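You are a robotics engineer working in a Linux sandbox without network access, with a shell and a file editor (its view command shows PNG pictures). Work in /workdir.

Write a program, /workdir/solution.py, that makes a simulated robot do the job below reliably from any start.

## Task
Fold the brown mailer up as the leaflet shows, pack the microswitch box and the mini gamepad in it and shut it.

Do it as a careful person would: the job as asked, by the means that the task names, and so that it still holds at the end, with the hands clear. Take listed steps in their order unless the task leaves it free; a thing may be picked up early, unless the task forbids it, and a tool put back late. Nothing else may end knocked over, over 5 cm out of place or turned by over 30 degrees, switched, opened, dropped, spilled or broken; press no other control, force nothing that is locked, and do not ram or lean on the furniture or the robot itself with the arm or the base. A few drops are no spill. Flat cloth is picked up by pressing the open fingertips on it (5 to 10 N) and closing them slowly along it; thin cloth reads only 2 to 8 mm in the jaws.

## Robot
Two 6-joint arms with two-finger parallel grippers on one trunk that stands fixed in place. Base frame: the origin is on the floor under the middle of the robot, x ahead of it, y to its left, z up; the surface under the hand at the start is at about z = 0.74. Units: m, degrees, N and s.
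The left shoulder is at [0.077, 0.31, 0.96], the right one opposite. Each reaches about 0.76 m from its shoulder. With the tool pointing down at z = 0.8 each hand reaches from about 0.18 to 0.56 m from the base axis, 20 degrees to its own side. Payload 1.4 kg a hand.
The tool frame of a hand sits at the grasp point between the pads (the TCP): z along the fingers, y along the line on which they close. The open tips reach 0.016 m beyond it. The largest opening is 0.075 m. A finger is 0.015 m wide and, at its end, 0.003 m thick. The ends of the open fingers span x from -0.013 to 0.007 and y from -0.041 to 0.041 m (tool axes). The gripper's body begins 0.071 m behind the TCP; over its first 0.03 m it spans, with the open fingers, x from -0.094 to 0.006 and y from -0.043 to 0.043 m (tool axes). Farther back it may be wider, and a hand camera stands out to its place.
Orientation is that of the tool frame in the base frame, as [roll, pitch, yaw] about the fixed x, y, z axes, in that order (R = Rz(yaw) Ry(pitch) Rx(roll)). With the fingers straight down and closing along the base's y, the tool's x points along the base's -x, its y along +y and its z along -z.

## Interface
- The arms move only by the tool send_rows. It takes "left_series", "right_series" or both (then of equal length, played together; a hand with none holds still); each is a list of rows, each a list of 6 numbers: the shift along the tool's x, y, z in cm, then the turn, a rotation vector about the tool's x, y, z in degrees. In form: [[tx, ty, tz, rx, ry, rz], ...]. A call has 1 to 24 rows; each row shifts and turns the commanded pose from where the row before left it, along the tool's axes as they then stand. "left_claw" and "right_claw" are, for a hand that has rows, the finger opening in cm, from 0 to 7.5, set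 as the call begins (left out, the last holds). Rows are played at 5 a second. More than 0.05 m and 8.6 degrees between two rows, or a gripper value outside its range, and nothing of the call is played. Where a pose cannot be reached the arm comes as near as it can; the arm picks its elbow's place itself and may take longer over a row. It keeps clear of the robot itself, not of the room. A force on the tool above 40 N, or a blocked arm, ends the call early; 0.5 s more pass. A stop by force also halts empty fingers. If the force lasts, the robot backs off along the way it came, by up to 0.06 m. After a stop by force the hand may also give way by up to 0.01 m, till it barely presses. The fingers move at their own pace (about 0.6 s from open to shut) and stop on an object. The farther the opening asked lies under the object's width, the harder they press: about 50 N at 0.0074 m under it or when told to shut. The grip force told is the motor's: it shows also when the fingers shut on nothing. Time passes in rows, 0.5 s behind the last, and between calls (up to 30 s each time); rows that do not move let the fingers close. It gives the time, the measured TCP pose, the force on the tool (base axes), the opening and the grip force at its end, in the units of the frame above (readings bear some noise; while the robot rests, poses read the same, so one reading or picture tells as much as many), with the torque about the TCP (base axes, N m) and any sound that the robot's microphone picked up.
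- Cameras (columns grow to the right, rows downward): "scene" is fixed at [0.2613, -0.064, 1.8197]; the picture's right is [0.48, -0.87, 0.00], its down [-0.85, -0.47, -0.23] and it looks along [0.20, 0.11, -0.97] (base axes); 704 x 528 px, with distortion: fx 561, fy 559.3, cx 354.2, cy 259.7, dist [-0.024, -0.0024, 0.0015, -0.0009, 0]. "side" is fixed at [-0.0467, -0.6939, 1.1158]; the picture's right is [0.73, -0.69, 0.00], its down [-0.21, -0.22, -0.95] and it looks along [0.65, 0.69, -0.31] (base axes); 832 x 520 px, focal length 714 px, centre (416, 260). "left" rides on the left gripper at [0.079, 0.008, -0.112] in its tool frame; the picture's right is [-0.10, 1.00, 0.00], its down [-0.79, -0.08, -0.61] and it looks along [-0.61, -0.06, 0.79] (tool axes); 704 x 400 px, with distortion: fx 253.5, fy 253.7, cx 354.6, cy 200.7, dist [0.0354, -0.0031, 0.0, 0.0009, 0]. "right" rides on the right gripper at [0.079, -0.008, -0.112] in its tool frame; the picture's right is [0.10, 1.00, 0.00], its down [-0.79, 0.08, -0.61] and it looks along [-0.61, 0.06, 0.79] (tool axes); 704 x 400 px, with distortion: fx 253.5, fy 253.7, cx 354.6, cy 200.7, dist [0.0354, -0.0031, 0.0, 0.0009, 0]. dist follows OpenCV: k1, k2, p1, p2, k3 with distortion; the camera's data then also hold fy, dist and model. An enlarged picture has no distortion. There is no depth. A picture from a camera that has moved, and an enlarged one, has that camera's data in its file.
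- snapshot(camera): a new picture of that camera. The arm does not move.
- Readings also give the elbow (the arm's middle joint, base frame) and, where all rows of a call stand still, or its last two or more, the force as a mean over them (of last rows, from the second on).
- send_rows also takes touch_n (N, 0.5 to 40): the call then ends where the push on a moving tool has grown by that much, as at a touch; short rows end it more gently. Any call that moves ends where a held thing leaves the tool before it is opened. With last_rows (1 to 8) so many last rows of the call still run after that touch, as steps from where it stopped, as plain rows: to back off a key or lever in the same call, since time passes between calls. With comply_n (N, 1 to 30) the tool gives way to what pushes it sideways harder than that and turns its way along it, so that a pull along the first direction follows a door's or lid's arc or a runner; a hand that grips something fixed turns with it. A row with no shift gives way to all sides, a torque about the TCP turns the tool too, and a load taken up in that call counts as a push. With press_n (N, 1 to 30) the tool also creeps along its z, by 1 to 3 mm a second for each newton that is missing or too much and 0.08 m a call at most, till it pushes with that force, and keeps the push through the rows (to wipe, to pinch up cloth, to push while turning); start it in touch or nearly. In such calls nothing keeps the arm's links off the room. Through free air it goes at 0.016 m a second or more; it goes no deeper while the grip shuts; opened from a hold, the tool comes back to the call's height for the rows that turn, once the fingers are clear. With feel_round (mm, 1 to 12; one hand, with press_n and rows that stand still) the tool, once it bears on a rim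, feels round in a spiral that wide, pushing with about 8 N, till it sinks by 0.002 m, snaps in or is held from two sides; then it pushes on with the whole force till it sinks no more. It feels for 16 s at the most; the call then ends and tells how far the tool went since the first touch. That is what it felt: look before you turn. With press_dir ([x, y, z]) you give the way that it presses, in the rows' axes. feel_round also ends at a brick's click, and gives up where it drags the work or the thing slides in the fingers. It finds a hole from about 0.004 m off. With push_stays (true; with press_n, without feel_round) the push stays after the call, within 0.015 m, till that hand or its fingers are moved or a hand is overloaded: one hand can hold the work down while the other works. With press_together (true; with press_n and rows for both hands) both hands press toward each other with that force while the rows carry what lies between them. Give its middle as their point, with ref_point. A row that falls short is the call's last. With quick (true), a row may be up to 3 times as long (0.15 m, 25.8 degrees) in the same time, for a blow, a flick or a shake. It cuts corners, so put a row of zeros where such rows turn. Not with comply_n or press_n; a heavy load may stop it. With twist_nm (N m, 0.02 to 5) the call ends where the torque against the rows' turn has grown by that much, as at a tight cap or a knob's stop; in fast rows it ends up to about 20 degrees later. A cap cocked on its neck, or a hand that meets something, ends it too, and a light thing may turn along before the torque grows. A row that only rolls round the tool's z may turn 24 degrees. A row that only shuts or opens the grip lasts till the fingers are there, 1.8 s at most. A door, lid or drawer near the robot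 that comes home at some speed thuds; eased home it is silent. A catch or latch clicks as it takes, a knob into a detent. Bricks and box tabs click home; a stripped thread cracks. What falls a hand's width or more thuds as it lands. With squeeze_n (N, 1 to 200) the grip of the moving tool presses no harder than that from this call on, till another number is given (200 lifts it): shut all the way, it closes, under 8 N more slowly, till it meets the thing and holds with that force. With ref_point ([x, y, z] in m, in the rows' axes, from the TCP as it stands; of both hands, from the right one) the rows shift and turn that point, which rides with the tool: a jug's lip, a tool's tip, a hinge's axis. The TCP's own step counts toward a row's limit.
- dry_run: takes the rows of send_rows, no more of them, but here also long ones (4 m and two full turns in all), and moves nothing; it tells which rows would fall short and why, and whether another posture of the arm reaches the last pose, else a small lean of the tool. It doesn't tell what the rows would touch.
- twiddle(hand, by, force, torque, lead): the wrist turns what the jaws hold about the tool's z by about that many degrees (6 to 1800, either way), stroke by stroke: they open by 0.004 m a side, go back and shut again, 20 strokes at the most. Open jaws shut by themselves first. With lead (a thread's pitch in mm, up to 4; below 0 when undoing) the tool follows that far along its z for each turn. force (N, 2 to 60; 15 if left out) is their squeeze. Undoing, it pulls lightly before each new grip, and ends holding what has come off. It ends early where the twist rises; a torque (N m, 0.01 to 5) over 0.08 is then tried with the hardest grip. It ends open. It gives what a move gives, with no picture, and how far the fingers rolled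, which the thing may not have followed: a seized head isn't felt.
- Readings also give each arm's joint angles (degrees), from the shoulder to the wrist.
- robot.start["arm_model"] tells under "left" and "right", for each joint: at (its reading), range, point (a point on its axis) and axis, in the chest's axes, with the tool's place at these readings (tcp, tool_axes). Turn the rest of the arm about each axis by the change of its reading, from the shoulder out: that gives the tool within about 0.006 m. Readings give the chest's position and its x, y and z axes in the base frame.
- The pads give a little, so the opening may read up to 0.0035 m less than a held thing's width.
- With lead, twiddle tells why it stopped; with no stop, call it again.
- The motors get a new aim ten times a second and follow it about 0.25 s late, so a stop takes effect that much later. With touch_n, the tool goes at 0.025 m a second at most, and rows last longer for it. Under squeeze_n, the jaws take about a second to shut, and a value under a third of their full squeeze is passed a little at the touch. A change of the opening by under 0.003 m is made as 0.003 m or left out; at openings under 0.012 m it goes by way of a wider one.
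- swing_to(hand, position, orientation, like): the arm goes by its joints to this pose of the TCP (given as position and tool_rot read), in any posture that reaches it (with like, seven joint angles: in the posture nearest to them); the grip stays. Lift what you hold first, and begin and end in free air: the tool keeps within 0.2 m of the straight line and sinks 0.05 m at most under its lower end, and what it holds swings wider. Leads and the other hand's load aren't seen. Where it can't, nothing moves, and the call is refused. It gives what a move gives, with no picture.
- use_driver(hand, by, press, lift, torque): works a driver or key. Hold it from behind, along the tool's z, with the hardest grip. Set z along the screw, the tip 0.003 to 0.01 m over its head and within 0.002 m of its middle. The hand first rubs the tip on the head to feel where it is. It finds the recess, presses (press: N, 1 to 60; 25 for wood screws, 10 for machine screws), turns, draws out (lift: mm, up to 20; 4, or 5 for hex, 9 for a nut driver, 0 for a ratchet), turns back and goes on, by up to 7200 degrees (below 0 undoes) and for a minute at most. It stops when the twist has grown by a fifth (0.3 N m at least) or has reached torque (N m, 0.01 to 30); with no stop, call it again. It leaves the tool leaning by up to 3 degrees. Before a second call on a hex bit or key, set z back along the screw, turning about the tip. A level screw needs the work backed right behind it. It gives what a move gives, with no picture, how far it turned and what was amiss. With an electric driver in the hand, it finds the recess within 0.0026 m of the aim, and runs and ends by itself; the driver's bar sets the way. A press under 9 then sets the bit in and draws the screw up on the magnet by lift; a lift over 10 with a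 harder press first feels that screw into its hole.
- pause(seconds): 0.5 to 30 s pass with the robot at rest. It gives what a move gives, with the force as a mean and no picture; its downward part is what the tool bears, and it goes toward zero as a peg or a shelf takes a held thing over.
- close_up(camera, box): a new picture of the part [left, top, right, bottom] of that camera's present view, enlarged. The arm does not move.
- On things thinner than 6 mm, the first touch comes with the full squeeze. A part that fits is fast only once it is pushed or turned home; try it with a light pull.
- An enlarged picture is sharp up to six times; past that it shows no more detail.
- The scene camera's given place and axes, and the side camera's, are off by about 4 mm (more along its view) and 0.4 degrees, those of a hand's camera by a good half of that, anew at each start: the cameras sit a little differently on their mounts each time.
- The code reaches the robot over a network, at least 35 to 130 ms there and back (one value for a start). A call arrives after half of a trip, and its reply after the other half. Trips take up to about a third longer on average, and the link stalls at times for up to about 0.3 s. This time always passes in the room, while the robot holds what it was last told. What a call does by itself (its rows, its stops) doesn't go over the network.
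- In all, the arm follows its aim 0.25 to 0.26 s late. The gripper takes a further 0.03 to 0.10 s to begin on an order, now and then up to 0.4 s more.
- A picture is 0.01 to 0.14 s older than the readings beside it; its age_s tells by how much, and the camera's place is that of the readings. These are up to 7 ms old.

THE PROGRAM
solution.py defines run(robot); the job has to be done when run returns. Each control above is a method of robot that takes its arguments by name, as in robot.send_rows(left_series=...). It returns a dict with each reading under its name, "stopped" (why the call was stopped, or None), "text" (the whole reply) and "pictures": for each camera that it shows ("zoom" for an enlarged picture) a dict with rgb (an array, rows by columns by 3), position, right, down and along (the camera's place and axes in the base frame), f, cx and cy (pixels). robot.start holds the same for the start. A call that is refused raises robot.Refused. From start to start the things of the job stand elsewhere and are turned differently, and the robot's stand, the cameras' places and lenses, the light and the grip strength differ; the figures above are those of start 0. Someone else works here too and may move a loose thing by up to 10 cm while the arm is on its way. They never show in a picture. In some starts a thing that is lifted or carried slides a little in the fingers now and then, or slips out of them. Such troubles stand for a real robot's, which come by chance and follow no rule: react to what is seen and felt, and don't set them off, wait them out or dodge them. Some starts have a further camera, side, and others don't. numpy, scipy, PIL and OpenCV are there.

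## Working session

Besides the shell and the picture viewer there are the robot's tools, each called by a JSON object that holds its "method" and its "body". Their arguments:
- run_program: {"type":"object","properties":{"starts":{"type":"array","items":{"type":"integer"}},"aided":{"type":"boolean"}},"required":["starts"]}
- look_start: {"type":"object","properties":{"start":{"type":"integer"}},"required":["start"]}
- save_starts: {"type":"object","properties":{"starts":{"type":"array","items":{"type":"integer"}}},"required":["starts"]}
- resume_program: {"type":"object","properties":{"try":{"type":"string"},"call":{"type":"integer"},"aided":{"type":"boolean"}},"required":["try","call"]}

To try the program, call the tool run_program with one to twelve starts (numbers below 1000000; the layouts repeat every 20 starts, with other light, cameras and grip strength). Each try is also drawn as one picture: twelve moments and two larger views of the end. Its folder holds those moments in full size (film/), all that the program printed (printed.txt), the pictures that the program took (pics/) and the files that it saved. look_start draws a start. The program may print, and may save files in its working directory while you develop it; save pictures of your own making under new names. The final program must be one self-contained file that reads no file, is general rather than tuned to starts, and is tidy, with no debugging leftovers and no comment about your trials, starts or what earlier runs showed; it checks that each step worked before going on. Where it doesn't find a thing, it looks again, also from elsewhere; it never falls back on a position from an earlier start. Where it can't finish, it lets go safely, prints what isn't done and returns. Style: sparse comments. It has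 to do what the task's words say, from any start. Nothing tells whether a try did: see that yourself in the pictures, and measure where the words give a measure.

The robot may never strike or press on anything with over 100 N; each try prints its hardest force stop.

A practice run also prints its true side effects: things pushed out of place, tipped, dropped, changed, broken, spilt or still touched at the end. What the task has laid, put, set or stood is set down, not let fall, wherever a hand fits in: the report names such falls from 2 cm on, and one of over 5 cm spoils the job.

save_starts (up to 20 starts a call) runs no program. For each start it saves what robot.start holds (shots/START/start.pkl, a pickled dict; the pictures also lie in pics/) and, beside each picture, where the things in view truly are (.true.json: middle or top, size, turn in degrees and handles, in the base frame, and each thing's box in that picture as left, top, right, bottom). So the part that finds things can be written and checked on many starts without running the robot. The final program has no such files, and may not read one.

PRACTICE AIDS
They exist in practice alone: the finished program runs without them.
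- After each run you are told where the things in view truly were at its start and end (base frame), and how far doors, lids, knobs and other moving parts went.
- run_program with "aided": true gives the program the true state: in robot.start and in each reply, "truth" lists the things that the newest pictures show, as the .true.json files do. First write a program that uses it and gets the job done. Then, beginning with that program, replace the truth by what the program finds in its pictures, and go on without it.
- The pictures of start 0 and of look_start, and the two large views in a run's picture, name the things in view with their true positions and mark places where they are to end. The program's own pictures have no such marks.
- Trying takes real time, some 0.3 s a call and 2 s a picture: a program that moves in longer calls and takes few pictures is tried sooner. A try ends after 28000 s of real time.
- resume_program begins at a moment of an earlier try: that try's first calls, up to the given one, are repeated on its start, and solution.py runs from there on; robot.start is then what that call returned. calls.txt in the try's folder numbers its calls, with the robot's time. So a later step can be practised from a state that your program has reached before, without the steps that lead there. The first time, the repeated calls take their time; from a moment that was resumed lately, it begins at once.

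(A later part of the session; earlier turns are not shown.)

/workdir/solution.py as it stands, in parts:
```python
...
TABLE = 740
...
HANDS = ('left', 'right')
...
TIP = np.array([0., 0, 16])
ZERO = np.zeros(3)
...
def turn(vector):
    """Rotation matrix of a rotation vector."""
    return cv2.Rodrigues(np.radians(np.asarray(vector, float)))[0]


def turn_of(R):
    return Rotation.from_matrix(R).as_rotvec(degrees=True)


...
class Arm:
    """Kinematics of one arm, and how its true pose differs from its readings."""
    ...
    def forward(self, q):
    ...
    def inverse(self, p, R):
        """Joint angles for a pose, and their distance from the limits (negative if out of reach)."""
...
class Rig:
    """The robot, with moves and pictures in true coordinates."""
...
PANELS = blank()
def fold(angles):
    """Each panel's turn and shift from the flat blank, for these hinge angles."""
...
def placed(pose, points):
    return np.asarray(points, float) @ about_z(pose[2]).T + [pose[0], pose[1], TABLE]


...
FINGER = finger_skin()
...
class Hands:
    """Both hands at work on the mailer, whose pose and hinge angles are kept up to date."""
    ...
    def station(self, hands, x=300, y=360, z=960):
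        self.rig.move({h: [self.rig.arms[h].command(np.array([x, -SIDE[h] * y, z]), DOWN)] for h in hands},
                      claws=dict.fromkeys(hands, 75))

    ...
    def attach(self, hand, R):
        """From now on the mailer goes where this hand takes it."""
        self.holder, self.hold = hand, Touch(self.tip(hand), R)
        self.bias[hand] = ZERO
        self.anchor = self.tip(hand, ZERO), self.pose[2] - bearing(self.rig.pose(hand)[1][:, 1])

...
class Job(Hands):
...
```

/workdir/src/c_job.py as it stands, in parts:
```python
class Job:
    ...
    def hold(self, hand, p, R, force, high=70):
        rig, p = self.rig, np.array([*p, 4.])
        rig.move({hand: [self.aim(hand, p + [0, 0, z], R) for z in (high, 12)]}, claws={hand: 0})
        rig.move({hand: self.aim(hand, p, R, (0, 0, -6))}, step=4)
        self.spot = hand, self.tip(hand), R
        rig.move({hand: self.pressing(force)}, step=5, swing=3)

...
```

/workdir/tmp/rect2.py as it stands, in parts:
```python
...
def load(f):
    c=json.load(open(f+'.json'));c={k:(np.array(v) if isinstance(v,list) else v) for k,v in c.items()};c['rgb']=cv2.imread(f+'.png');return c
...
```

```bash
        start, R = self.angle('base'), tool(-90, -90, 36)

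        def grasp(radius, angle, beyond=0):
            Q = about_x(90 - angle)
            return Touch(swing(-40, R, TIP, angle, radius, z=1.5).point + Q @ [0, 0, beyond], Q @ R)

        def lowered(angle):
            Q = about_x((90 - start) * angle / start)
            return Touch(grasp(103, angle).point + Q @ [0, 0, 24], Q @ R, np.array([0, 0, -6]))

        self.fly('left', grasp(205, start).beside(-110, -10, 0), grasp(205, start), grasp(175, start), claw=45)
        self.fly('left', grasp(127, start), step=20)
        self.pinch('left', 1)
        self.go('left', *[lowered(a) for a in np.linspace(start, 0, 9)[1:]], step=10)
        self.angles.update(base=0, front=89, back=start - 11)
        self.attach('left', R)
        self.bear_down(13)
        self.look('back', 'lid')

    def pinch(self, hand, layers):
        self.rig.grip(hand, 0, squeeze_n=200)
        if not 3 * layers - 2.2 < self.rig.width(hand) < 3 * layers + 4:
            raise Failed(f'the {hand} hand missed the card')

    def slide(self, goal):
        """Slide the held mailer along the table."""
        start, touch = self.pose, self.hold.pushing(0, 0, -2)
        way = [self.command(self.holder, touch, start + u * (np.array(goal) - start)) for u in (0, .25, .5, .75, 1, 1)]
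        self.rig.move({self.holder: way}, 15, 4)
        self.follow()

    def hold_front(self, hand):
        """Take the mailer by its front wall, then free the other hand."""
        s = SIDE[hand]
        touch = Touch((s * 40, -50, 34), tool(s * 90, s * 90, 36))
        self.fly(hand, touch.beside(s * 50, 0, 56), touch.beside(s * 20, 0, 36), touch, claw=35)
        self.pinch(hand, 1)
        self.go(hand, Touch(self.tip(hand), touch.R).pushing(0, 0, -13), step=6)
        if self.holder:
            self.let_go()
        self.attach(hand, touch.R)
        self.look()

    def fold_flap(self, hand, name, touch, top, approach, leave):
        """Push an ear or a wing round well past square, as the card springs about half way back."""
        s, start = SIDE[hand], self.angle(name)
        first = touch(start, 0)
        normal = fold({**self.angles, name: start})[name][0][:, 2]
        first = first.beside(*(-11 * normal))
        self.fly(hand, *[first.beside(s * x, y, z) for x, y, z in approach], first, claw=0)
        for angles in np.array_split(np.linspace(start, top, 9), 4):
            self.go(hand, *[touch(a, 1) for a in angles], trim=.3)
        self.fly(hand, *[touch(a, 0) for a in np.linspace(top - 20, .38 * top, 5)], step=15)
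        self.fly(hand, *[touch(.38 * top, 0).beside(s * x, y, z) for x, y, z in leave])
        self.rest(hand)
        self.angles[name] = .54 * top
        self.look(name)

    def fold_back_ear(self, hand):
        s, name = SIDE[hand], f'{hand} back ear'
        table = ((0, -30, 60, 58, 40), (45, -30, 60, 58, 36), (90, -15, 40, 52, 33), (125, 0, 15, 50, 33), (160, 0, 0, 50, 33))

        def touch(angle, share):
            heading, toward, lean, radius = blend(table, angle)
            back = np.interp(angle, (0, 20), (self.angle('back'), 88))
            return contact(name, {'back': back, name: angle}, (s * (EAR_X + radius), BACK + 22),
                           tool(s * heading, s * toward, lean), 45 * share)

        self.fold_flap(hand, name, touch, 156, ((45, 0, 70), (35, 0, 5)), ((30, 0, 20), (60, -30, 70)))

    def fold_front_ear(self, hand):
        s, name = SIDE[hand], f'{hand} front ear'

        def touch(angle, share):
            return contact(name, {'front': 90, name: angle}, (s * (EAR_X + 36), -BACK - 28),
                           tool(s * 90, s * 90, 40), 45 * share)

        self.fold_flap(hand, name, touch, 156, ((20, 0, 70),), ((30, -10, 10), (80, 0, 40)))

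    def raise_back(self, hand):
        """Hook the top of the open lid and draw the back wall forward."""
        s, start, lid = SIDE[hand], self.angle('back'), self.angle('lid')

        def touch(angle, moment=0):
            return contact('tuck', {'back': angle, 'lid': lid}, (s * 50, 243), tool(0, s * 70, 45), moment)

        first, last = touch(start - 5), touch(70)
        self.fly(hand, first.beside(s * 120, -90, 30), first.beside(s * 70, -30, 40), first.beside(0, 0, 35), first, claw=0)
        self.go(hand, *[touch(a, 20) for a in np.linspace(start + 5, 94, 3)], step=15)
        self.rig.wait(3)
        self.go(hand, touch(86), touch(78), last, step=6)
        self.fly(hand, last.beside(0, 0, 35), last.beside(s * 130, -80, 35))
        self.rest(hand)
        self.angles['back'] = 80
        self.look('back', 'lid')

    def hold_ears(self, hand):
        """Pinch both ears of one side and push them down, which squares the front and back walls."""
        touch = Touch((SIDE[hand] * EAR_X, 13, 19), tool(0, 0, 32))
        self.fly(hand, touch.beside(0, -30, 71), touch.beside(0, -15, 31), touch, claw=45)
        self.go(hand, touch, step=12, trim=.7)
        self.pinch(hand, 2)
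        self.go(hand, touch.beside(0, -3, -4).pushing(0, 0, -10), touch.beside(0, -3, -8).pushing(0, 0, -16), step=6)
        self.let_go()
        self.angles.update({'back': 86, f'{hand} front ear': 90, f'{hand} back ear': 90})
        self.attach(hand, touch.R)
        self.look('back', 'lid')

    def roll(self, hand):
        """Raise a side wall, roll it over the ears, squeeze it and push its tab home."""
        s, holder = SIDE[hand], self.holder
        outer, top, inner = (f'{hand} {name}' for name in ('outer', 'top', 'inner'))

        def leaning(aside, ahead):
            return turn([0, s * aside, 0]) @ tool(0, 0, ahead)

        def touch(raised, rolled, reach, aside, ahead, width, force, y=-12):
            t = contact(inner, {outer: raised, top: rolled / 2, inner: rolled / 2}, (s * (INNER_X + reach), y),
                        leaning(aside, ahead), 1, width, np.array([-s, 0, 0]))
            return t.pushing(*force * unit(t.force))

        low = Touch((s * 235, -30, 8), leaning(48, 0))
        self.fly(hand, low.beside(0, 0, 52), low, claw=0)
        self.go(holder, self.hold.pushing(0, 0, -4), self.hold.beside(0, 0, 26), step=10)
        self.go(hand, low.beside(-s * 35, 0, -2))
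        self.go(hand, *[touch(a, 0, 44, 48, 0, 0, 1.5, -30) for a in (8, 16)])
        self.go(holder, self.hold.pushing(0, 0, -4), self.hold.pushing(0, 0, -16), step=10)
        self.go(hand, *[touch(a, 0, 44, 48, a / 3, 0, 1.8, a / 4 - 30) for a in (25, 35, 45, 60)], step=10)
        self.go(hand, touch(68, 0, 28, 42, 24, 0, 2), touch(72, 0, 15, 35, 28, 0, 2), step=10)
        self.rig.grip(hand, 45)
        for stage in (((88, 8, 30, 33, 3), (90, 25, 34, 30, 4), (90, 45, 36, 25, 4)),
                      ((90, 70, 38, 22, 5), (90, 90, 38, 20, 5)), ((90, 105, 38, 15, 5), (90, 120, 38, 10, 5))):
            self.go(hand, *[touch(*row[:4], 30, 45, row[4]) for row in stage])
        wall = Touch((s * 85, -12, 22), leaning(0, 30))
        self.go(hand, *[wall.beside(-s * 17, 0, z).pushing(0, 0, -2) for z in (13, 0)])
        self.go(hand, *[wall.beside(-s * 10, 0, 0)] * 2, claw=30)
        self.go(hand, *[wall] * 3, step=4, claw=8)
        clicks = self.rig.clicks
        for force in (15, 22, 27):
            self.go(hand, wall.beside(0, 0, -3).pushing(0, 0, -force))
            if force > 20 and self.rig.clicks > clicks:
                break
        self.go(hand, wall, step=12)
        self.go(hand, wall, wall, claw=30)
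        self.fly(hand, wall.beside(0, -3, 58), wall.beside(s * 95, 2, 78), step=20)
        self.rest(hand)
        self.angles.update({outer: 90, top: 85, inner: 95, f'{hand} front ear': 90, f'{hand} back ear': 90})
        self.look(outer, 'back', 'lid')
        return self.rig.clicks > clicks

    def pick(self, thing, hand):
        rig, arm = self.rig, self.rig.arms[hand]
        x, y, yaw = self.find(thing)
        R = max((about_z(yaw + k) @ DOWN for k in (0, 180)), key=lambda R: arm.command(np.array([x, y, 840]), R).margin)

        def at(z):
            return arm.command(np.array([x, y, TABLE + z]), R)

        rig.move({hand: [at(110), at(40)]}, claws={hand: 75})
        rig.move({hand: [at(4)] * 2}, 12)
        height = rig.tip(hand)[2] - TABLE
        rig.grip(hand, 0, squeeze_n=20)
        rig.grip(hand, 0)
        if abs(rig.width(hand) - thing.size[1]) > 5:
            raise Failed(f'the {thing.name} was missed')
        self.carrying = hand
        return at, height

    def put_aside(self, thing, hand, spot):
        rig = self.rig
        at, height = self.pick(thing, hand)
        rig.move({hand: [at(18)]}, 8)
        R = rig.pose(hand)[1]
        way = [rig.arms[hand].command(np.array([*spot, TABLE + z]), R) for z in (18, height - 1, 110)]
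        rig.move({hand: way[:1]}, 20)
        rig.move({hand: way[1:2]}, 6)
        rig.grip(hand, 75, squeeze_n=200)
        self.carrying = None
        rig.move({hand: way[2:]})

    def pack(self, thing, hand, floor):
        """Turn the tray toward this hand, and set the thing down in its middle on what lies `floor` high."""
        rig, s = self.rig, SIDE[hand]
        if not self.holder:
            self.hold_front(hand)
        self.slide((self.tray_x, 0, SQUARE - s * 28))
        self.let_go()
        at, height = self.pick(thing, hand)
        rig.move({hand: [at(max(z for z in (80, 100, 130, 160, 180) if at(z).margin > 2))]}, 20)
        self.look()
        spot = Touch((s * 4, 1, floor + height), tool(s * 90, 0, 4))
        over = Touch((s * 4, -1, 72), spot.R)
        self.fly(hand, over.beside(s * 220, -8, 108), over.beside(s * 120, -18, 103), over.beside(s * 30, -18, 38),
                 over.beside(0, -1, 8))
        self.go(hand, over, step=12, trim=.7)
        self.go(hand, spot.beside(0, 0, 14), step=10)
        self.go(hand, spot.beside(0, 0, 3), spot.pushing(0, 0, -2), step=5)
        self.go(hand, spot, spot, claw=thing.size[1] + 7)
        self.carrying = None
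        self.go(hand, spot.beside(0, 0, 25), over.beside(0, -2, 13), step=12)
        self.fly(hand, over.beside(s * 40, -18, 28), over.beside(s * 130, -28, 28))
        rig.grip(hand, 35, squeeze_n=200)
        self.rest(hand)
        self.look()

    def fold_wing(self, hand):
        s, name = SIDE[hand], f'{hand} wing'
        table = ((0, -30, 60, 58), (45, -30, 60, 58), (90, -15, 40, 52), (125, 0, 20, 55), (160, 0, 20, 60))

        def touch(angle, share):
            heading, toward, lean = blend(table, angle)
            return contact(name, {'back': 90, name: angle}, (s * (WING_X + 36), 170),
                           tool(s * heading, s * toward, lean), 55 * share)

        self.fold_flap(hand, name, touch, 178, ((70, -30, 20), (35, 2, 5)), ((30, 0, 10), (60, -50, 10)))

    def lower_lid(self):
        """Lead the lid down by its tuck until the wings are inside; it springs back to a slope."""
        start, R = self.angle('lid'), tool(90, 90, 25)

        def held(lid, force=0, spot=(25, 236)):
            return Touch(on('tuck', {'back': 90, 'lid': lid}, spot), about_x(lid) @ R).pushing(0, 0, -force)

        def under_jaw(lid, width):
            Q = about_x(48) @ R
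            return Touch(on('tuck', {'back': 90, 'lid': lid}, (25, 236), 0), Q, np.array([0, 0, -2]), jaw(Q, width, REAR))

        first = held(start)
        self.fly('right', first.beside(120, -30, 10), first.beside(70, -5, 45), held(start, 0, (45, 280)), claw=36)
        self.fly('right', first, step=15)
        self.pinch('right', 1)
        self.go('right', *[held(lid, 3) for lid in np.linspace(start, 48, 7)])
        for lid, width in ((50, 12), (54, 22), (60, 32)):
            self.go('right', *[under_jaw(lid, width)] * 2, step=12, claw=width)
        self.go('right', under_jaw(70, 32), under_jaw(82, 32))
        self.go('right', under_jaw(66, 32), under_jaw(50, 32), step=12)
        clear = under_jaw(50, 32).beside(*(-48 * under_jaw(50, 32).R[:, 2]))
        self.fly('right', clear, clear.beside(80, 0, 10), step=15)
        self.rest('right')
        self.angles['lid'] = 50
        self.look('lid')

    def backstop(self, force=0):
        touch = contact('back', {'back': 90}, (0, BACK + 40), about_x(14) @ tool(-90, -90, 42))
        return touch._replace(point=touch.point * [0, 1, 1]).pushing(0, -force, -.7 * force)

    def against_backstop(self, touch, rows, step=8):
        """The right hand works on the tuck; each row ends with the force with which the left holds against it."""
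        self.together({'right': [touch(*row[:-1]) for row in rows], 'left': [self.backstop(row[-1]) for row in rows]}, step)

    def set_backstop(self):
        stop = self.backstop()
        self.fly('left', stop.beside(-120, 0, 90), stop.beside(0, 12, 45), stop.beside(0, 10, 0), claw=0)
        self.go('left', stop, step=5)

    def clear_backstop(self):
        stop = self.backstop()
        self.fly('left', stop, stop.beside(0, 10, 0), stop.beside(-40, 10, 40), stop.beside(-140, 0, 90), step=20)
        self.rest('left')

    @staticmethod
    def tuck_face(lid, tuck, moment=0, reach=42):
        R = about_x(np.interp(lid + tuck, (90, 170), (20, 35))) @ tool(90, 90, 38)
        return contact('tuck', {'back': 90, 'lid': lid, 'tuck': tuck}, (-3, LID_END + reach), R, moment)

    @staticmethod
    def tuck_edge(lid, tuck, lean=0, force=0):
        point, R = on('tuck', {'back': 90, 'lid': lid, 'tuck': tuck}, (0, TUCK_END)), about_x(lean) @ tool(90, 90, 38)
        return Touch(point, R, force * unit([0, BACK, 62] - point), jaw(R, 12.5, REAR, -9, -6))

    def bend_tuck(self):
        """Start the tuck's crease over the edge of the front wall."""
        first = self.tuck_face(self.angle('lid') - 4, self.angle('tuck'))
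        self.set_backstop()
        self.fly('right', first.beside(60, -20, 30), first.beside(0, 0, 8), claw=0)
        self.against_backstop(self.tuck_face, ((60, 0, 30, 0), (75, 0, 50, 0), (87, 3, 60, 0)), 12)
        self.against_backstop(self.tuck_face, ((86, 20, 250, 1), (86, 40, 300, 3), (86, 50, 300, 4)))
        self.against_backstop(self.tuck_face, ((80, 35, 0, 1), (65, 28, 0, 0), (52, 24, 0, 0)), 12)
        self.fly('right', self.tuck_face(52, 24).beside(0, -30, 8))
        self.rest('right')
        self.clear_backstop()
        self.angles.update(lid=54, tuck=23)
        self.look('lid', 'tuck')

    def crease_tuck(self):
        """Push the tuck's free edge toward the lid's hinge, which folds it without shutting the lid."""
        lid, tuck = self.angle('lid'), self.angle('tuck')
        first = self.tuck_edge(lid, tuck)
        self.set_backstop()
        self.fly('right', first.beside(60, -25, 20), first.beside(0, -15, 0), claw=0)
        rows = [(lid, tuck + 4, -3, 2, 1.5)] + [row for row in (
            (52, 35, -3, 8, 5.5), (50, 48, -3, 10, 7), (48, 62, 0, 8, 5.5), (46, 80, 0, 7, 5),
            (44, 100, 5, 6, 4), (42, 120, 10, 6, 4)) if row[1] > tuck + 6]
        self.against_backstop(self.tuck_edge, rows)
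        self.against_backstop(self.tuck_edge, ((46, 95, 5, 2, 1.5), (50, 62, 5, 0, 0)))
        self.fly('right', self.tuck_edge(50, 62, 5).beside(0, -14, 0), self.tuck_edge(50, 62, 5).beside(60, -25, 20))
        self.rest('right')
        self.clear_backstop()
        self.angles.update(lid=49, tuck=56)
        self.look('lid', 'tuck')

    def shut(self):
        """Lead the tuck in behind the front wall and press the lid home."""
        lid, tuck = self.angle('lid'), self.angle('tuck')
        first = self.tuck_face(lid, tuck, 0, 38)
        self.set_backstop()
        self.fly('right', first.beside(60, -25, 20), first.beside(0, -20, 6), claw=0)
        self.fly('right', first.beside(0, -6, 3), step=15)
        self.against_backstop(self.tuck_face, ((52, 70, 60, 0), (52, 85, 120, 2), (52, 100, 180, 3), (52, 118, 240, 4)))
        self.against_backstop(self.tuck_face, ((58, 117, 200, 4), (64, 114, 150, 3)))
        last = self.tuck_face(64, 114)
        self.together({'right': [last.beside(0, -15, 8), last.beside(10, -15, 60)], 'left': [self.backstop()]}, 15)

        def on_lid(lid, force=0):
            touch = contact('lid', {'back': 90, 'lid': lid}, (15, 195), about_x(20) @ tool(90, 90, 38))
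            return Touch(touch.point, touch.R).pushing(0, 0, -force)

        self.fly('right', on_lid(58).beside(0, 0, 8))
        self.go('right', on_lid(66, 3), on_lid(74, 3), on_lid(82, 3), on_lid(90, 6), on_lid(90, 12), step=6)
        self.rig.wait(3)
        self.fly('right', on_lid(90), on_lid(90).beside(20, 0, 60), on_lid(90).beside(140, 0, 90), step=15)
        self.rest('right')
        self.clear_backstop()
        self.angles.update(lid=90, tuck=90)
        self.look('lid', 'tuck')
E
cat > prog/dev.py <<'E'
import pickle,base64,traceback,sys
np.set_printoptions(precision=1, suppress=True, linewidth=200)
LOG=open('log.txt','w')
def log(*a): print(*a,file=LOG,flush=True)
def short(n):
    n=n[13:].replace('lid wing','wing').replace('wall top','top').replace(' wall','').replace(' flap','')
    return n
def abbr(n): return ''.join(w[0] for w in n.split()).upper() if ' ' in n else n
class Spy:
    def __init__(s,robot,n): s.r=robot; s.start=robot.start; s.n=n; s.Refused=robot.Refused; s.T={}; s.said={}; s.note(robot.start)
    def note(s,r):
        s.fresh={t['name']:t for t in r.get('truth',[])}; s.T.update(s.fresh)
        x=[l for l in r['text'].split('\n') if not l.startswith(('t:','left_','right_','chest','left joints allow','right joints allow','stops so far'))]
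        if not r.get('pictures') and x: log('   >>',' / '.join(x)[:300])
    def __getattr__(s,k):
        def call(**a):
            r=getattr(s.r,k)(**a); s.n+=1; s.note(r); return r
        return call
    def angles(s):
        a={short(n):t['now'] for n,t in s.T.items() if 'now' in t}; m=s.T.get('brown mailer')
        if m and m['tilt']>2 and a.get('front',0)<60: a['base']=m['tilt']; a['back']=a.get('back',0)-m['tilt']
        else: a['base']=0
        return a
    def pose(s):
        m=s.T['brown mailer']; yaw=m['yaw']; c=1e3*np.array(m['centre'][:2])
        if m['tilt']>2:
            b=s.T['brown mailer back wall']; yaw=bearing(b['axis']) if 'brown mailer back wall' in s.fresh else yaw
            return np.array([*(c-polar(yaw+90)*51.5*(1-np.cos(np.radians(m['tilt'])))),yaw])
        P=[(t['pivot'],PANELS[short(n)].pivot) for n,t in s.fresh.items() if 'now' in t and PANELS[short(n)].parent in('base',None)]
        if len(P)>=3:
            a=np.array([complex(*p[0][:2]) for p in P]); b=np.array([complex(*p[1][:2]) for p in P]); y=np.degrees(np.angle(np.sum((a-a.mean())*np.conj(b-b.mean()))))
            yaw=np.clip(y,yaw-.5,yaw+.5)
        return np.array([*c,yaw])
    def show(s,full=False):
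        if 'brown mailer' not in s.T: return ''
        a={k:round(v) for k,v in s.angles().items()}; d={k:v for k,v in a.items() if abs(v-s.said.get(k,0))>=2 or full and v}; s.said.update(d); p=s.pose()
        t=' |%.0f %.0f %.0f'%tuple(p) if full or np.abs(p-s.said.get('p',0)).max()>2.5 else ''
        if t: s.said['p']=p
        return ' '.join('%s=%d'%(abbr(k),v) for k,v in sorted(d.items()))+t
def save(job,tag):
    rig=job.rig
    st=dict(T=rig.robot.T,n=rig.robot.n,aim={h:tuple(a) for h,a in rig.aim.items()},err={h:rig.arms[h].error for h in HANDS},scene_error=rig.scene_error,scene=dict(rig.scene.__dict__,rgb=0,brown=0,light=0),
            job={k:(tuple(v) if isinstance(v,Touch) else v) for k,v in job.__dict__.items() if k!='rig'})
    pickle.dump(st,open(f'ck_{rig.robot.n}.pkl','wb')); log('==',rig.robot.n,tag,'t%.0f'%rig.last['t'],rig.robot.show())
def begin(robot):
    st=pickle.loads(base64.b64decode(STATE)) if STATE else None
    spy=Spy(robot,st['n'] if st else 0)
    if st: spy.start=dict(spy.start,pictures={'scene':dict(rgb=np.zeros((4,4,3),'u1'),position=ZERO,right=ZERO,down=ZERO,along=ZERO,f=1,cx=0,cy=0)})
    job=Job(spy); rig=job.rig
    if st:
        spy.T={**st['T'],**spy.T}; rig.aim={h:Command(*a) for h,a in st['aim'].items()}; rig.scene_error=st['scene_error']; job.__dict__.update(st['job']); rig.scene.__dict__.update(st['scene'])
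        if job.hold: job.hold=Touch(*job.hold)
        for h in HANDS: rig.arms[h].error=st['err'][h]
    return job
_together=Hands.together
def together(self,ways,*a,**k):
    _together(self,ways,*a,**k); f=sys._getframe(1)
    while f.f_code.co_name in('go','fly','against_backstop','bear_down'): f=f.f_back
    out=[]
    for h,w in ways.items():
        e=w[-1].point-self.tip(h,w[-1].at)
        out.append('%s(%d %d %d)e(%d %d %d)F(%d %d %d)w%.0f'%(h[0],*np.round(w[-1].point),*np.round(e),*np.round(-about_z(self.pose[2]).T@self.rig.last[h+'_ft_force']),self.rig.width(h)))
    log(' ',f.f_code.co_name,*out,self.rig.robot.show())
Hands.together=together
def record(job,cams,tag,**more):
    spy=job.rig.robot; D=[dict(c.__dict__,brown=0,light=0,rgb=cv2.imencode('.jpg',c.rgb,[1,97])[1]) for c in cams]
    pickle.dump(dict(cams=D,tag=tag,prior=(job.pose,dict(job.angles)),true=(spy.pose() if spy.T else None,spy.angles()),T=spy.T,shift=getattr(job,'shift',0),holder=job.holder,**more),open(f'look_{spy.n:03d}.pkl','wb'))
def see(job,cam='side',p=(0,0,60),size=400):
    c=job.side; u=c.project(placed(job.pose,p)); h=np.array([1.6,1])*size*c.focal[0]/c.depth(placed(job.pose,p))/3.2
    job.rig.robot.close_up(camera='side',box=[int(v) for v in (*np.maximum(u-h,0),*np.minimum(u+h,c.size))])
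E
cat > prog/aided.py <<'E'
Thing=namedtuple('Thing','name size')
SWITCH,PAD=Thing('microswitch box',(84,52,17)),Thing('mini gamepad',(110,48,17))
def look(self,*hinges):
    spy=self.rig.robot; cams=[self.rig.picture('scene',placed(self.pose,(0,40,40)),560)]+[self.rig.picture(h) for h in HANDS]
    record(self,cams,sys._getframe(1).f_code.co_name,hinges=hinges)
    self.pose=spy.pose()+self.shift; self.angles.update({h:spy.angles().get(h,0) for h in hinges})
    if self.holder: self.attach(self.holder,self.hold.R)
Hands.look=look
Job.find_blank=lambda s:(record(s,[s.rig.picture('scene')],'blank'),s.rig.robot.pose())[1]
def find(self,thing):
    record(self,[self.rig.picture('scene')],'find',thing=thing.name); t=self.rig.robot.T[thing.name]
    return (*(1e3*np.array(t['centre'][:2])+self.shift[:2]),t['yaw'])
Job.find=find
def steps(job):
    def survey(): job.survey(); job.shift=job.pose-job.rig.robot.pose(); log('shift',job.shift)
    def place():
        spy=job.rig.robot; edge=1e3*spy.T['mailer leaflet']['centre'][0]-592 if 'mailer leaflet' in spy.T else 250; log('edge',edge)
        job.crease_x=max(345,edge+65); job.tray_x=400; goal=np.array([max(335,edge+137),0,-90.])
        for thing,h in ((SWITCH,'right'),(PAD,'left')):
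            x,y,_=job.find(thing)
            if abs(y)<310: job.put_aside(thing,h,(min(x,430),np.sign(y)*340)); job.station([h])
        for _ in range(3):
            if np.all(abs(job.pose-goal)<(8,15,4)): break
            job.drag(goal)
    def t1():
        for push in (7,9,6):
            job.tip_base(push)
            if job.angle('base')>18: return
        raise Failed('t1')
    def shift(): job.slide((420,0,-90)); job.bear_down(13); job.look('back','lid')
    def check(ok):
        if not ok: raise Failed('no click')
    def swing_back(): job.hold_front('left'); job.slide((400,0,-90)); job.bear_down(10); job.look()
    return [('survey',survey),('place',place),('t1',t1),('t2',job.crease_back),('t3',job.stand_walls),('shift',shift),
      ('RBE',lambda:job.fold_back_ear('right')),('RFE',lambda:job.fold_front_ear('right')),('raise',lambda:job.raise_back('right')),('pinch',lambda:job.hold_ears('right')),
      ('LBE',lambda:job.fold_back_ear('left')),('LFE',lambda:job.fold_front_ear('left')),('rollL',lambda:check(job.roll('left'))),('front',lambda:job.hold_front('left')),('rollR',lambda:check(job.roll('right'))),
      ('packR',lambda:job.pack(SWITCH,'right',3)),('packL',lambda:job.pack(PAD,'left',20)),('square',swing_back),
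      ('RW',lambda:job.fold_wing('right')),('frontR',lambda:job.hold_front('right')),('LW',lambda:job.fold_wing('left')),('free',lambda:(job.let_go(),job.look('lid'))),
      ('lid',job.lower_lid),('bend',job.bend_tuck),('crease',job.crease_tuck),('shut',job.shut)]
def run(robot):
    job=begin(robot)
    if not STATE and 'side' in robot.start['pictures']: job.side=dict(Camera('side',robot.start['pictures']['side']).__dict__,rgb=0,brown=0,light=0)
    S=steps(job)
    try:
        for k in range(getattr(job,'k',0),len(S)):
            S[k][1](); job.k=k+1; save(job,S[k][0])
            if S[k][0]==UNTIL: break
    except Exception: log(traceback.format_exc()[-500:])
    log('end',job.rig.robot.show(True))
E
cat > prog/3_vision.py <<'E'
def edge_samples(gap=4):
    """For each panel, points along its rim and the outward direction there."""
    samples = {}
    for name, panel in PANELS.items():
        corners = panel.outline[::1 if cv2.contourArea(panel.outline, True) > 0 else -1].astype(float)
        rows = []
        for a, b in zip(corners, np.roll(corners, -1, 0)):
            n, (u, v) = int(np.linalg.norm(b - a) / gap), unit(b - a)
            rows += [(*(a + (k + .5) / n * (b - a)), 1.5, v, -u, 0) for k in range(n)]
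        samples[name] = np.split(np.array(rows), 2, 1)
    return samples


EDGES = edge_samples()


def silhouette(cam, pose, angles):
    mask, frames = np.zeros(cam.size[::-1], 'u1'), fold(angles)
    for name, panel in PANELS.items():
        R, t = frames[name]
        rim = np.linspace(panel.outline, np.roll(panel.outline, -1, 0), 4, False, axis=1).reshape(-1, 2)
        for z in (0, 1.5, 3):
            points = placed(pose, np.c_[rim, np.full(len(rim), z)] @ R.T + t)
            points = points[cam.depth(points) > 20]
            if len(points) > 2:
                cv2.fillPoly(mask, [(cam.project(points) * 16).astype('i4')], 1, shift=4)
    return mask


def sample(image, uv):
    uv = np.asarray(uv, 'f4')
    return cv2.remap(image, uv[..., 0].copy(), uv[..., 1].copy(), cv2.INTER_LINEAR, borderMode=cv2.BORDER_REPLICATE)


def flat_outline(cam, pose):
    """Points on the flat blank's outline: place, pixel and outward direction in the picture."""
    mask = silhouette(cam, pose, {}).astype('f4')
    flat, out = (np.concatenate(part) for part in zip(*EDGES.values()))

    def pixel(points):
        return cam.project(placed(pose, points))

    uv = pixel(flat)
    normal = unit(pixel(flat + np.cross([0, 0, .5], out)) - uv) @ [[0, -1], [1, 0]]
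    normal *= np.sign(np.sum((pixel(flat + .5 * out) - uv) * normal, 1))[:, None]
    flat = flat + [0, 0, 1.5] * np.sign(np.sum((pixel(flat + [0, 0, 1]) - uv) * normal, 1))[:, None]
    uv, points = pixel(flat), placed(pose, flat)
    ok = (cam.depth(points) > 30) & (uv > 4).all(1) & (uv < cam.size - 5).all(1)
    ok &= sample(mask, uv[:, None] + np.array([[2.5], [4], [6]]) * normal[:, None]).max(1) < .3
    return points[ok], uv[ok], normal[ok]


def brown_step(cam, uv, normal, reach):
    """How far along each normal the card gives way to a bright background, and where it does."""
    s = np.arange(-reach - 3, reach + 3.1, .5)
    line = uv[:, None] + s[:, None] * normal[:, None]
    c, light = sample(cam.brown, line), sample(cam.light, line)
    g = (c[:, :-12] + c[:, 2:-10] + c[:, 4:-8] - c[:, 8:-4] - c[:, 10:-2] - c[:, 12:]) / 3
    g = g * (light[:, 12:] > .5 * light[:, :-12]) * (c[:, :-12] > .08)
    k = np.clip((g * (1 - .3 * (s[6:-6] / reach) ** 2)).argmax(1), 1, g.shape[1] - 2)
    a, b, d = (g[np.arange(len(k)), k + i] for i in (-1, 0, 1))
    return s[6:-6][k] + .5 * np.clip(.5 * (a - d) / np.minimum(a - 2 * b + d, -1e-6), -1, 1), b > .06


def resect(cam, pose):
    """The camera's pose as the flat blank's outline tells it, or None."""
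    x = np.zeros(6)
    for reach in (25, 20, 14, 10, 6, 4, 3, 3):
        points, uv, normal = flat_outline(cam.nudged(x), pose)
        if len(uv) < 100:
            return None
        step, ok = brown_step(cam, uv, normal, reach)
        if ok.sum() < 60:
            return None

        def miss(x):
            across = np.sum((cam.nudged(x).project(points) - uv) * normal, 1) - step
            return np.r_[across[ok], x / np.repeat([10, 4], 3) * reach * .3]

        fit = least_squares(miss, x, loss='cauchy', f_scale=reach * .15)
        x = fit.x
    return cam.nudged(x) if ok.sum() > 100 and np.median(abs(fit.fun)) < .6 else None


def calibrate(rig, views, pose):
    """Fit the errors of both arms and the scene camera to views of the flat blank; returns the blank's pose."""
    Q, origin = about_z(pose[2]), placed(pose, ZERO)
    seen = [(view, (cam.position - origin) @ Q, Q.T @ cam.axes)
            for view, cam in ((view, resect(rig.corrected(view), pose)) for view in views) if cam]
    if any(sum(view.name == hand for view, _, _ in seen) < 3 for hand in HANDS):
        raise Failed('the hand cameras did not see the blank')
    spreads = {'left': Arm.SPREAD, 'right': Arm.SPREAD, 'scene': np.repeat([4, .4], 3)}

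    def parts(u):
        shift, *errors = np.split(u, [3, 21, 39])
        return pose + shift * [10, 10, 1], {name: e * spread for e, (name, spread) in zip(errors, spreads.items())}

    def miss(u):
        at, errors = parts(u)
        Q, out = about_z(at[2]), []
        for view, p, R in seen:
            cam = rig.corrected(view, errors[view.name])
            shift, spin = cam.position - placed(at, p), turn_of(cam.axes @ (Q @ R).T)
            if view.name in HANDS:
                out += [shift / .7, spin / .14]
            else:
                out += [(shift - np.cross(np.radians(spin), Q @ p)) / [.5, .5, 3], spin / [.5, .5, .1]]
        return np.concatenate(out + [u[3:]])

    fit = least_squares(miss, np.zeros(45), loss='soft_l1', f_scale=2)
    pose, errors = parts(fit.x)
    log('calib',len(seen),len(views),pose,np.round(fit.fun[:6*len(seen)].reshape(-1,6).std(0),2),[e[:6] for e in errors.values()])
    rig.scene_error = errors['scene']
    for hand in HANDS:
        rig.arms[hand].error = errors[hand]
    return pose
E
cat > mk.py <<'E'
import sys,glob,base64,pickle,subprocess,os
# mk.py extra[,extra..]|- [run call] [until=step]   -> solution.py
A=[a for a in sys.argv[1:] if '=' not in a]; O=dict(a.split('=') for a in sys.argv[1:] if '=' in a); st=''
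if len(A)>1:
    d=glob.glob(f'runs/{int(A[1]):03d}_*')[0]; st=base64.b64encode(open(f'{d}/ck_{A[2]}.pkl','rb').read()).decode(); print(os.path.basename(d),'call',A[2])
s='\n\n'.join(open(f).read() for f in sorted(glob.glob('prog/[1-9]_*.py')))
if A[0]!='-': s+='\n\n'+''.join(open(f'prog/{n}.py').read() for n in ['dev']+A[0].split(','))+f'\nUNTIL={O.get("until")!r}\nSTATE="{st}"\n'
open('solution.py','w').write(s)
subprocess.run(['python3','-c',"import runpy; runpy.run_path('/workdir/solution.py')"],cwd='/tmp')
E
python3 mk.py aided; cat tmp/geo2.py
```

```text
import pickle
log=print
for f in ('a_base','b_vision'): exec(open(f'/workdir/src/{f}.py').read())
from scipy.spatial import cKDTree
np.set_printoptions(precision=0,suppress=True,linewidth=200)
st=pickle.load(open('/workdir/shots/7/start.pkl','rb'))
AR={h:Arm(st['arm_model'][h],np.array([0,0,.96])) for h in HANDS}
def seg(a,b,r,n=None):
    a,b=np.array(a,float),np.array(b,float); n=n or int(np.linalg.norm(b-a)/max(4,r*.5))+2
    return np.c_[np.linspace(a,b,n),np.full(n,r)]
def hand_parts(w):
    F=[]
    for z in np.arange(16,-62,-3.):
        x0=np.interp(-z,[-16,3,22,35,48],[-6,-25,-45,-60,-94]); t=np.interp(-z,[-16,10,45,62],[2,7,23,25])
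        for x in np.linspace(x0,6,int((6-x0)/4)+2):
            tt=t*np.interp(x,[-94,-40,6],[.3,.8,1])
            for s in (1,-1): F+=[(x,s*w/2,z,0),(x,s*(w/2+tt),z,0)]
    B=[(x,y,z,0) for x in np.linspace(-94,6,18) for y in np.linspace(-1,1,15)*max(40,w/2+23) for z in (-62,-71,-80)]
    return {'finger':np.array(F),'body':np.array(B),'motor':seg((-44,0,-100),(-44,0,-175),30),'cam':np.r_[seg((-15,0,-105),(70,0,-118),9),[[85,0,-118,24]]]}
def cloud(h,p,R,w=0,at=TIP,pose=(.36,0,-90)):
    Q=about_z(pose[2]); o=np.array([*pose[:2],.74]); tcp=np.array(p,float)-R@at
    q,m=AR[h].inverse(o+Q@tcp/1e3,Q@R); _,_,pts,ax=AR[h].forward(q); pts=(pts-o)@Q*1e3; ax=ax@Q
    P={k:np.c_[v[:,:3]@R.T+tcp,v[:,3]] for k,v in hand_parts(w).items()}
    c=tcp+R@[-44,0,-166]; out=ax[4]*np.sign(ax[4]@(pts[4]-c))
    P['j5']=np.r_[seg(c+out*40,c+out*70,34),seg(c+out*60,pts[3]+out*30,28)]
    P['j4']=seg(pts[3]-ax[3]*20,pts[3]+ax[3]*20,36); P['fore']=seg(pts[3],pts[2],38)
    return P,m,q
def card(ang):
    T=fold(ang); out={}
    for n,(_,_,_,poly) in PANELS.items():
        P=np.array(poly,'f4'); g=np.stack(np.meshgrid(np.arange(P[:,0].min(),P[:,0].max(),3),np.arange(P[:,1].min(),P[:,1].max(),3)),-1).reshape(-1,2)
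        g=g[[cv2.pointPolygonTest(P,(float(a),float(b)),False)>=0 for a,b in g]]
        X=np.r_[np.c_[g,np.full(len(g),1.5)],EDGES[n][0]]; out[n]=X@T[n][0].T+T[n][1]
    return out
def chk(tag='',ang=None,pose=(.36,0,-90),lim=12,**hands):
    C={h:cloud(h,*v,pose=pose) for h,v in hands.items()}; s=tag+':'; K=card(ang) if ang is not None else {}
    for h,(P,m,q) in C.items():
        s+=f' [{h[0]} ik {m:.0f}'
        for k,v in P.items():
            z=(v[:,2]-v[:,3]).min()
            if k!='finger' and z<lim or z<-3: s+=f' {k}-table {z:.0f}'
            W=placed(pose,v[:,:3])*1e3; d=np.hypot(np.maximum(W[:,0]-120,0),np.maximum(abs(W[:,2]-895)-25,0))-v[:,3]
            if d.min()<lim: s+=f' {k}-chest {d.min():.0f}'
            for n,X in K.items():
                d=(cKDTree(X).query(v[:,:3])[0]-v[:,3]).min()-1.5
                if d<(lim if k!='finger' else 4): s+=f' {k}-{n} {d:.0f}'
        s+=']'
    if len(C)==2:
        best=min(((np.linalg.norm(a[:,None,:3]-b[None,:,:3],axis=2)-a[:,None,3]-b[None,:,3]).min(),k,l) for k,a in C['left'][0].items() for l,b in C['right'][0].items() for a,b in [(a[::3] if len(a)>200 else a,b[::3] if len(b)>200 else b)])
        s+=' arms %.0f %s-%s'%best
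    print(s); return C,K
def draw(sets,f='/workdir/tmp/a.png'):
    rows=[]
    for C,K in sets:
        r=[]
        for V,o in (([[1,0,0],[0,0,-1],[0,-1,0]],(250,300)),([[0,1,0],[0,0,-1],[1,0,0]],(250,300)),([[1,0,0],[0,-1,0],[0,0,1]],(250,170))):
            V=np.array(V); im=np.full((320,500,3),255,'u1'); L=[]
            for i,(n,X) in enumerate(K.items()): L+=[(*x,1.5,(60+i*7,120+i*23%60,200-i*31%70)) for x in X@V.T]
            for h,(P,_,_) in C.items():
                for j,v in enumerate(P.values()): L+=[(*x,max(rr,1.5),(200-j*15,90+j*15,40) if h=='left' else (40+j*15,160-j*12,40+j*10)) for x,rr in zip(v[:,:3]@V.T,v[:,3])]
            for x,y,z,rr,c in sorted(L,key=lambda a:a[2]): cv2.circle(im,(int(x+o[0]),int(y+o[1])),int(rr+.5),c,-1)
            r.append(im)
        rows.append(np.hstack(r))
    cv2.imwrite(f,np.vstack(rows))
def jaw(R,w,d,x=0): return np.array([x,np.sign(R[:,1]@np.array(d,float))*w/2,16])
_card=card
def card(ang):
    K=_card(ang)
    if ang.get('tip'): K={n:(X-np.array([0,51.5,1.5]))@turn([-ang['back'],0,0]).T+[0,51.5,1.5] for n,X in K.items()}
    return K
```

```bash
cd /workdir && cat > tmp/dry.py <<'E'
# offline run of solution.py (aided build) with an ideal robot. usage: dry.py [edge=250] [from=step] [to=step]
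import sys,os,pickle,traceback
os.chdir('/tmp'); O=dict(a.split('=') for a in sys.argv[1:])
exec(compile(open('/workdir/solution.py').read(),'solution.py','exec'))
from scipy.spatial import cKDTree
log=lambda *a:None; st=pickle.load(open('/workdir/shots/7/start.pkl','rb'))
def seg(a,b,r):
    a,b=np.array(a,float),np.array(b,float); n=int(np.linalg.norm(b-a)/max(4,r*.5))+2
    return np.c_[np.linspace(a,b,n),np.full(n,r)]
def cloud(arm,tcp,R,w):
    F=FINGER[::3]; F=np.r_[F+[0,w/2,0],(F+[0,w/2,0])*[1,-1,1]]
    P={'finger':np.c_[F,np.zeros(len(F))],'body':np.array([(x,y,z,0) for x in np.linspace(-94,6,10) for y in np.linspace(-1,1,9)*max(40,w/2+23) for z in (-62,-80)]),
       'motor':seg((-44,0,-100),(-44,0,-175),30),'cam':np.r_[seg((-15,0,-105),(70,0,-118),9),[[85,0,-118,24]]]}
    P={k:np.c_[v[:,:3]@R.T+tcp,v[:,3]] for k,v in P.items()}
    q,m=arm.inverse(tcp,R); _,_,pts,ax=arm.forward(q); c=tcp+R@[-44,0,-166]; out=ax[4]*np.sign(ax[4]@(pts[4]-c))
    P['j5']=np.r_[seg(c+out*40,c+out*70,34),seg(c+out*60,pts[3]+out*30,28)]; P['j4']=seg(pts[3]-ax[3]*20,pts[3]+ax[3]*20,36); P['fore']=seg(pts[3],pts[2],38)
    return P,m
GRID={}
for n,p in PANELS.items():
    P=p.outline; g=np.stack(np.meshgrid(np.arange(P[:,0].min(),P[:,0].max(),4),np.arange(P[:,1].min(),P[:,1].max(),4)),-1).reshape(-1,2)
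    g=g[[cv2.pointPolygonTest(P,(float(a),float(b)),False)>=0 for a,b in g]]; GRID[n]=np.r_[np.c_[g,np.full(len(g),1.5)],EDGES[n][0]]
class Fake:
    start=dict(st,truth=[],text=''); Refused=Exception; n=0
    T={'mailer leaflet':{'centre':[(float(O.get('edge',250))+592)/1e3]}}
    def show(s,*a): return ''
    def __getattr__(s,k): return lambda **a:dict(Fake.start,pictures={},stopped=None)
class C2(Command): pass
cmd=Arm.command
def command(s,point,R,force=ZERO,at=TIP):
    c=C2(*cmd(s,point,R,force,at)); c.true=(point-R@at,R); return c
Arm.command=command
TRUE={}; W={'left':0,'right':0}; OUT={}; ON=[False]; LAST=[None]
def names(): return [(f.name,f.lineno) for f in traceback.extract_stack() if f.filename=='solution.py']
def warn(key,v):
    k=('/'.join(f'{n}:{l}' for n,l in names() if n not in('together','go','fly','<lambda>','<listcomp>','against_backstop')),key); OUT[k]=min(OUT.get(k,1e9),v)
def move(s,ways,step=0,swing=0,claws=None,**o):
    W.update(claws or {}); free=any(n in('fly','rest','station') for n,_ in names())
    if ON[0] and free:
        T=fold(job.angles); K={n:cKDTree(placed(job.pose,X@T[n][0].T+T[n][1])) for n,X in GRID.items()}
    for i in range(max(map(len,ways.values()))):
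        old=dict(TRUE)
        for h,w in ways.items():
            x=w[min(i,len(w)-1)]; s.aim[h]=x
            if hasattr(x,'true'): TRUE[h]=x.true
            if x.margin<5 and ON[0]: warn(f'{h[0]} p{i} margin',x.margin)
        if len(TRUE)==2 and len(old)==2 and ON[0]:
            for u in ((.25,.5,.75,1) if free else (1,)):
                C={}
                for h in TRUE:
                    p=old[h][0]+u*(TRUE[h][0]-old[h][0]); R=old[h][1]@turn(u*turn_of(old[h][1].T@TRUE[h][1])); C[h],m=cloud(s.arms[h],p,R,W[h])
                    if h not in ways: continue
                    if m<2 and u<1: warn(f'{h[0]} p{i} via',m)
                    for k,v in C[h].items():
                        if k!='finger' and (v[:,2]-v[:,3]).min()<TABLE+10: warn(f'{h[0]} {k} table',(v[:,2]-v[:,3]).min()-TABLE)
                        d=np.hypot(np.maximum(v[:,0]-150,0),np.maximum(v[:,2]-TABLE-175,0))-v[:,3]
                        if d.min()<5: warn(f'{h[0]} {k} chest',d.min())
                        if free and (k!='finger' or u in(.25,.5,.75)):
                            for n,t in K.items():
                                d=(t.query(v[:,:3],distance_upper_bound=60)[0]-v[:,3]).min()-1.5
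                                if d<(8 if k!='finger' else 3): warn(f'{h[0]} p{i} {k}-{abbr(n)}',d)
                best=min(((np.linalg.norm(a[:,None,:3]-b[None,:,:3],axis=2)-a[:,None,3]-b[None,:,3]).min(),k,l) for k,a in C['left'].items() for l,b in C['right'].items() for a,b in [(a[::5] if len(a)>200 else a,b[::5] if len(b)>200 else b)])
                if best[0]<15: warn('arms %s-%s'%best[1:],best[0])
Rig.move=move; Rig.pose=lambda s,h:TRUE.get(h,s.aim[h][:2]); Rig.width=lambda s,h:W[h]; Hands.look=lambda s,*a:s.holder and s.attach(s.holder,s.hold.R)
Job.pinch=lambda s,h,n:W.update({h:3*n}); Hands.together=_together
Job.find=lambda s,t:(420,-340,20) if t is SWITCH else (420,340,100)
_grip=Rig.grip
def grip(s,h,w,**o): W[h]=50 if o.get('squeeze_n')==20 or (w==0 and W[h]==50) else w
Rig.grip=grip
_roll=Job.roll; Job.roll=lambda s,h:_roll(s,h) or True
job=Job(Fake()); job.pose=np.array([380,0,-85.]); job.station(HANDS)
for name,f in steps(job)[1:]:
    ON[0]=ON[0] or name==O.get('from','place'); f()
    for (a,b),v in OUT.items(): print(name,a,b,'%.0f'%v)
    OUT.clear()
    if name==O.get('to'): break
E
time python3 tmp/dry.py edge=250 2>&1 | tail -120
```

```text
t1 t1:1161/tip_base:709 l p0 finger-back 0
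t2 crease_back:731 l p0 finger-tuck -0
pinch hold_ears:837 r p2 body-lid 8
pinch hold_ears:837 r p2 body-RW 8
LBE fold_back_ear:806/fold_flap:790 l p0 finger-lid 2
LBE fold_back_ear:806/fold_flap:790 l p2 finger-LW 2
LBE fold_back_ear:806/fold_flap:790 l p2 body-LW 7
LBE fold_back_ear:806/fold_flap:790 l p3 body-LW 7
rollL roll:872 arms j5-j5 12
front hold_front:773 l p2 j5-tuck 7
front hold_front:777/let_go:584 r p0 finger-lid -1
front hold_front:777/let_go:584 r p0 finger-RW -1
front hold_front:777/let_go:584 r p0 body-lid -0
front hold_front:777/let_go:584 r p0 body-tuck 1
front hold_front:777/let_go:584 r p0 body-RW 0
front hold_front:777/let_go:584 r p0 finger-tuck -0
front hold_front:777/let_go:584 r p1 body-tuck 3
packR pack:930 r p3 body-tuck 0
packR pack:930 r p3 body-lid 2
packR pack:938 r p0 finger-lid 1
packR pack:938 r p0 finger-tuck 0
packR pack:938 r p0 body-tuck 1
packL pack:930 l p3 body-tuck 0
packL pack:930 l p3 body-lid 2
packL pack:938 l p0 finger-tuck 2
packL pack:938 l p0 body-tuck 2
RW fold_wing:952/fold_flap:790 r p0 finger-lid 1
RW fold_wing:952/fold_flap:790 r p0 finger-tuck 1
frontR hold_front:773 r p2 body-RW 6
frontR hold_front:773 arms finger-finger 10
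frontR hold_front:775 arms finger-finger 4
frontR hold_front:777/let_go:582 arms finger-finger 4
frontR hold_front:777/let_go:584 arms finger-finger 14
LW fold_wing:952/fold_flap:790 l p0 finger-lid 1
LW fold_wing:952/fold_flap:790 l p0 finger-tuck 1
lid lower_lid:967 r p0 finger-tuck 2
lid lower_lid:972 r motor chest 2
bend bend_tuck:1011/set_backstop:990 l p2 body-lid -0
bend bend_tuck:1018/clear_backstop:995 l p0 finger-back -0
bend bend_tuck:1018/clear_backstop:995 l p0 finger-lid -1
bend bend_tuck:1018/clear_backstop:995 l p0 body-lid 0
bend bend_tuck:1018/clear_backstop:995 l p1 finger-back -0
bend bend_tuck:1018/clear_backstop:995 l p1 finger-lid -0
bend bend_tuck:1018/clear_backstop:995 l p1 body-lid -1
bend bend_tuck:1018/clear_backstop:995 l p2 body-lid 3
crease crease_tuck:1026/set_backstop:990 l p2 body-lid 0
crease crease_tuck:1031 arms body-body 9
crease crease_tuck:1033 r p0 finger-tuck -1
crease crease_tuck:1033 r p0 body-tuck 0
crease crease_tuck:1033 r p1 body-tuck 6
crease crease_tuck:1035/clear_backstop:995 l p0 finger-back -0
crease crease_tuck:1035/clear_backstop:995 l p0 finger-lid -1
crease crease_tuck:1035/clear_backstop:995 l p0 body-lid -0
crease crease_tuck:1035/clear_backstop:995 l p1 finger-back -0
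crease crease_tuck:1035/clear_backstop:995 l p1 finger-lid -0
crease crease_tuck:1035/clear_backstop:995 l p1 body-lid -0
crease crease_tuck:1035/clear_backstop:995 l p2 body-lid 6
shut shut:1043/set_backstop:990 l p2 body-lid -1
shut shut:1045 r p0 finger-tuck 2
shut shut:1055 r p0 finger-tuck -1
shut shut:1058 r p0 finger-tuck -1
shut shut:1058 r p0 body-lid -0
shut shut:1058 r p0 body-tuck -0
shut shut:1058 r p0 body-RW 7
shut shut:1058 r p1 finger-tuck -1
shut shut:1058 r p2 finger-tuck -1
shut shut:1060/clear_backstop:995 l p0 finger-back -0
shut shut:1060/clear_backstop:995 l p0 finger-lid -1
shut shut:1060/clear_backstop:995 l p0 body-lid 0
shut shut:1060/clear_backstop:995 l p1 finger-back -0
shut shut:1060/clear_backstop:995 l p1 finger-lid -0
shut shut:1060/clear_backstop:995 l p1 body-lid -1
shut shut:1060/clear_backstop:995 l p2 body-lid 2
real	0m12.915s
user	0m13.030s
sys	0m0.048s
```

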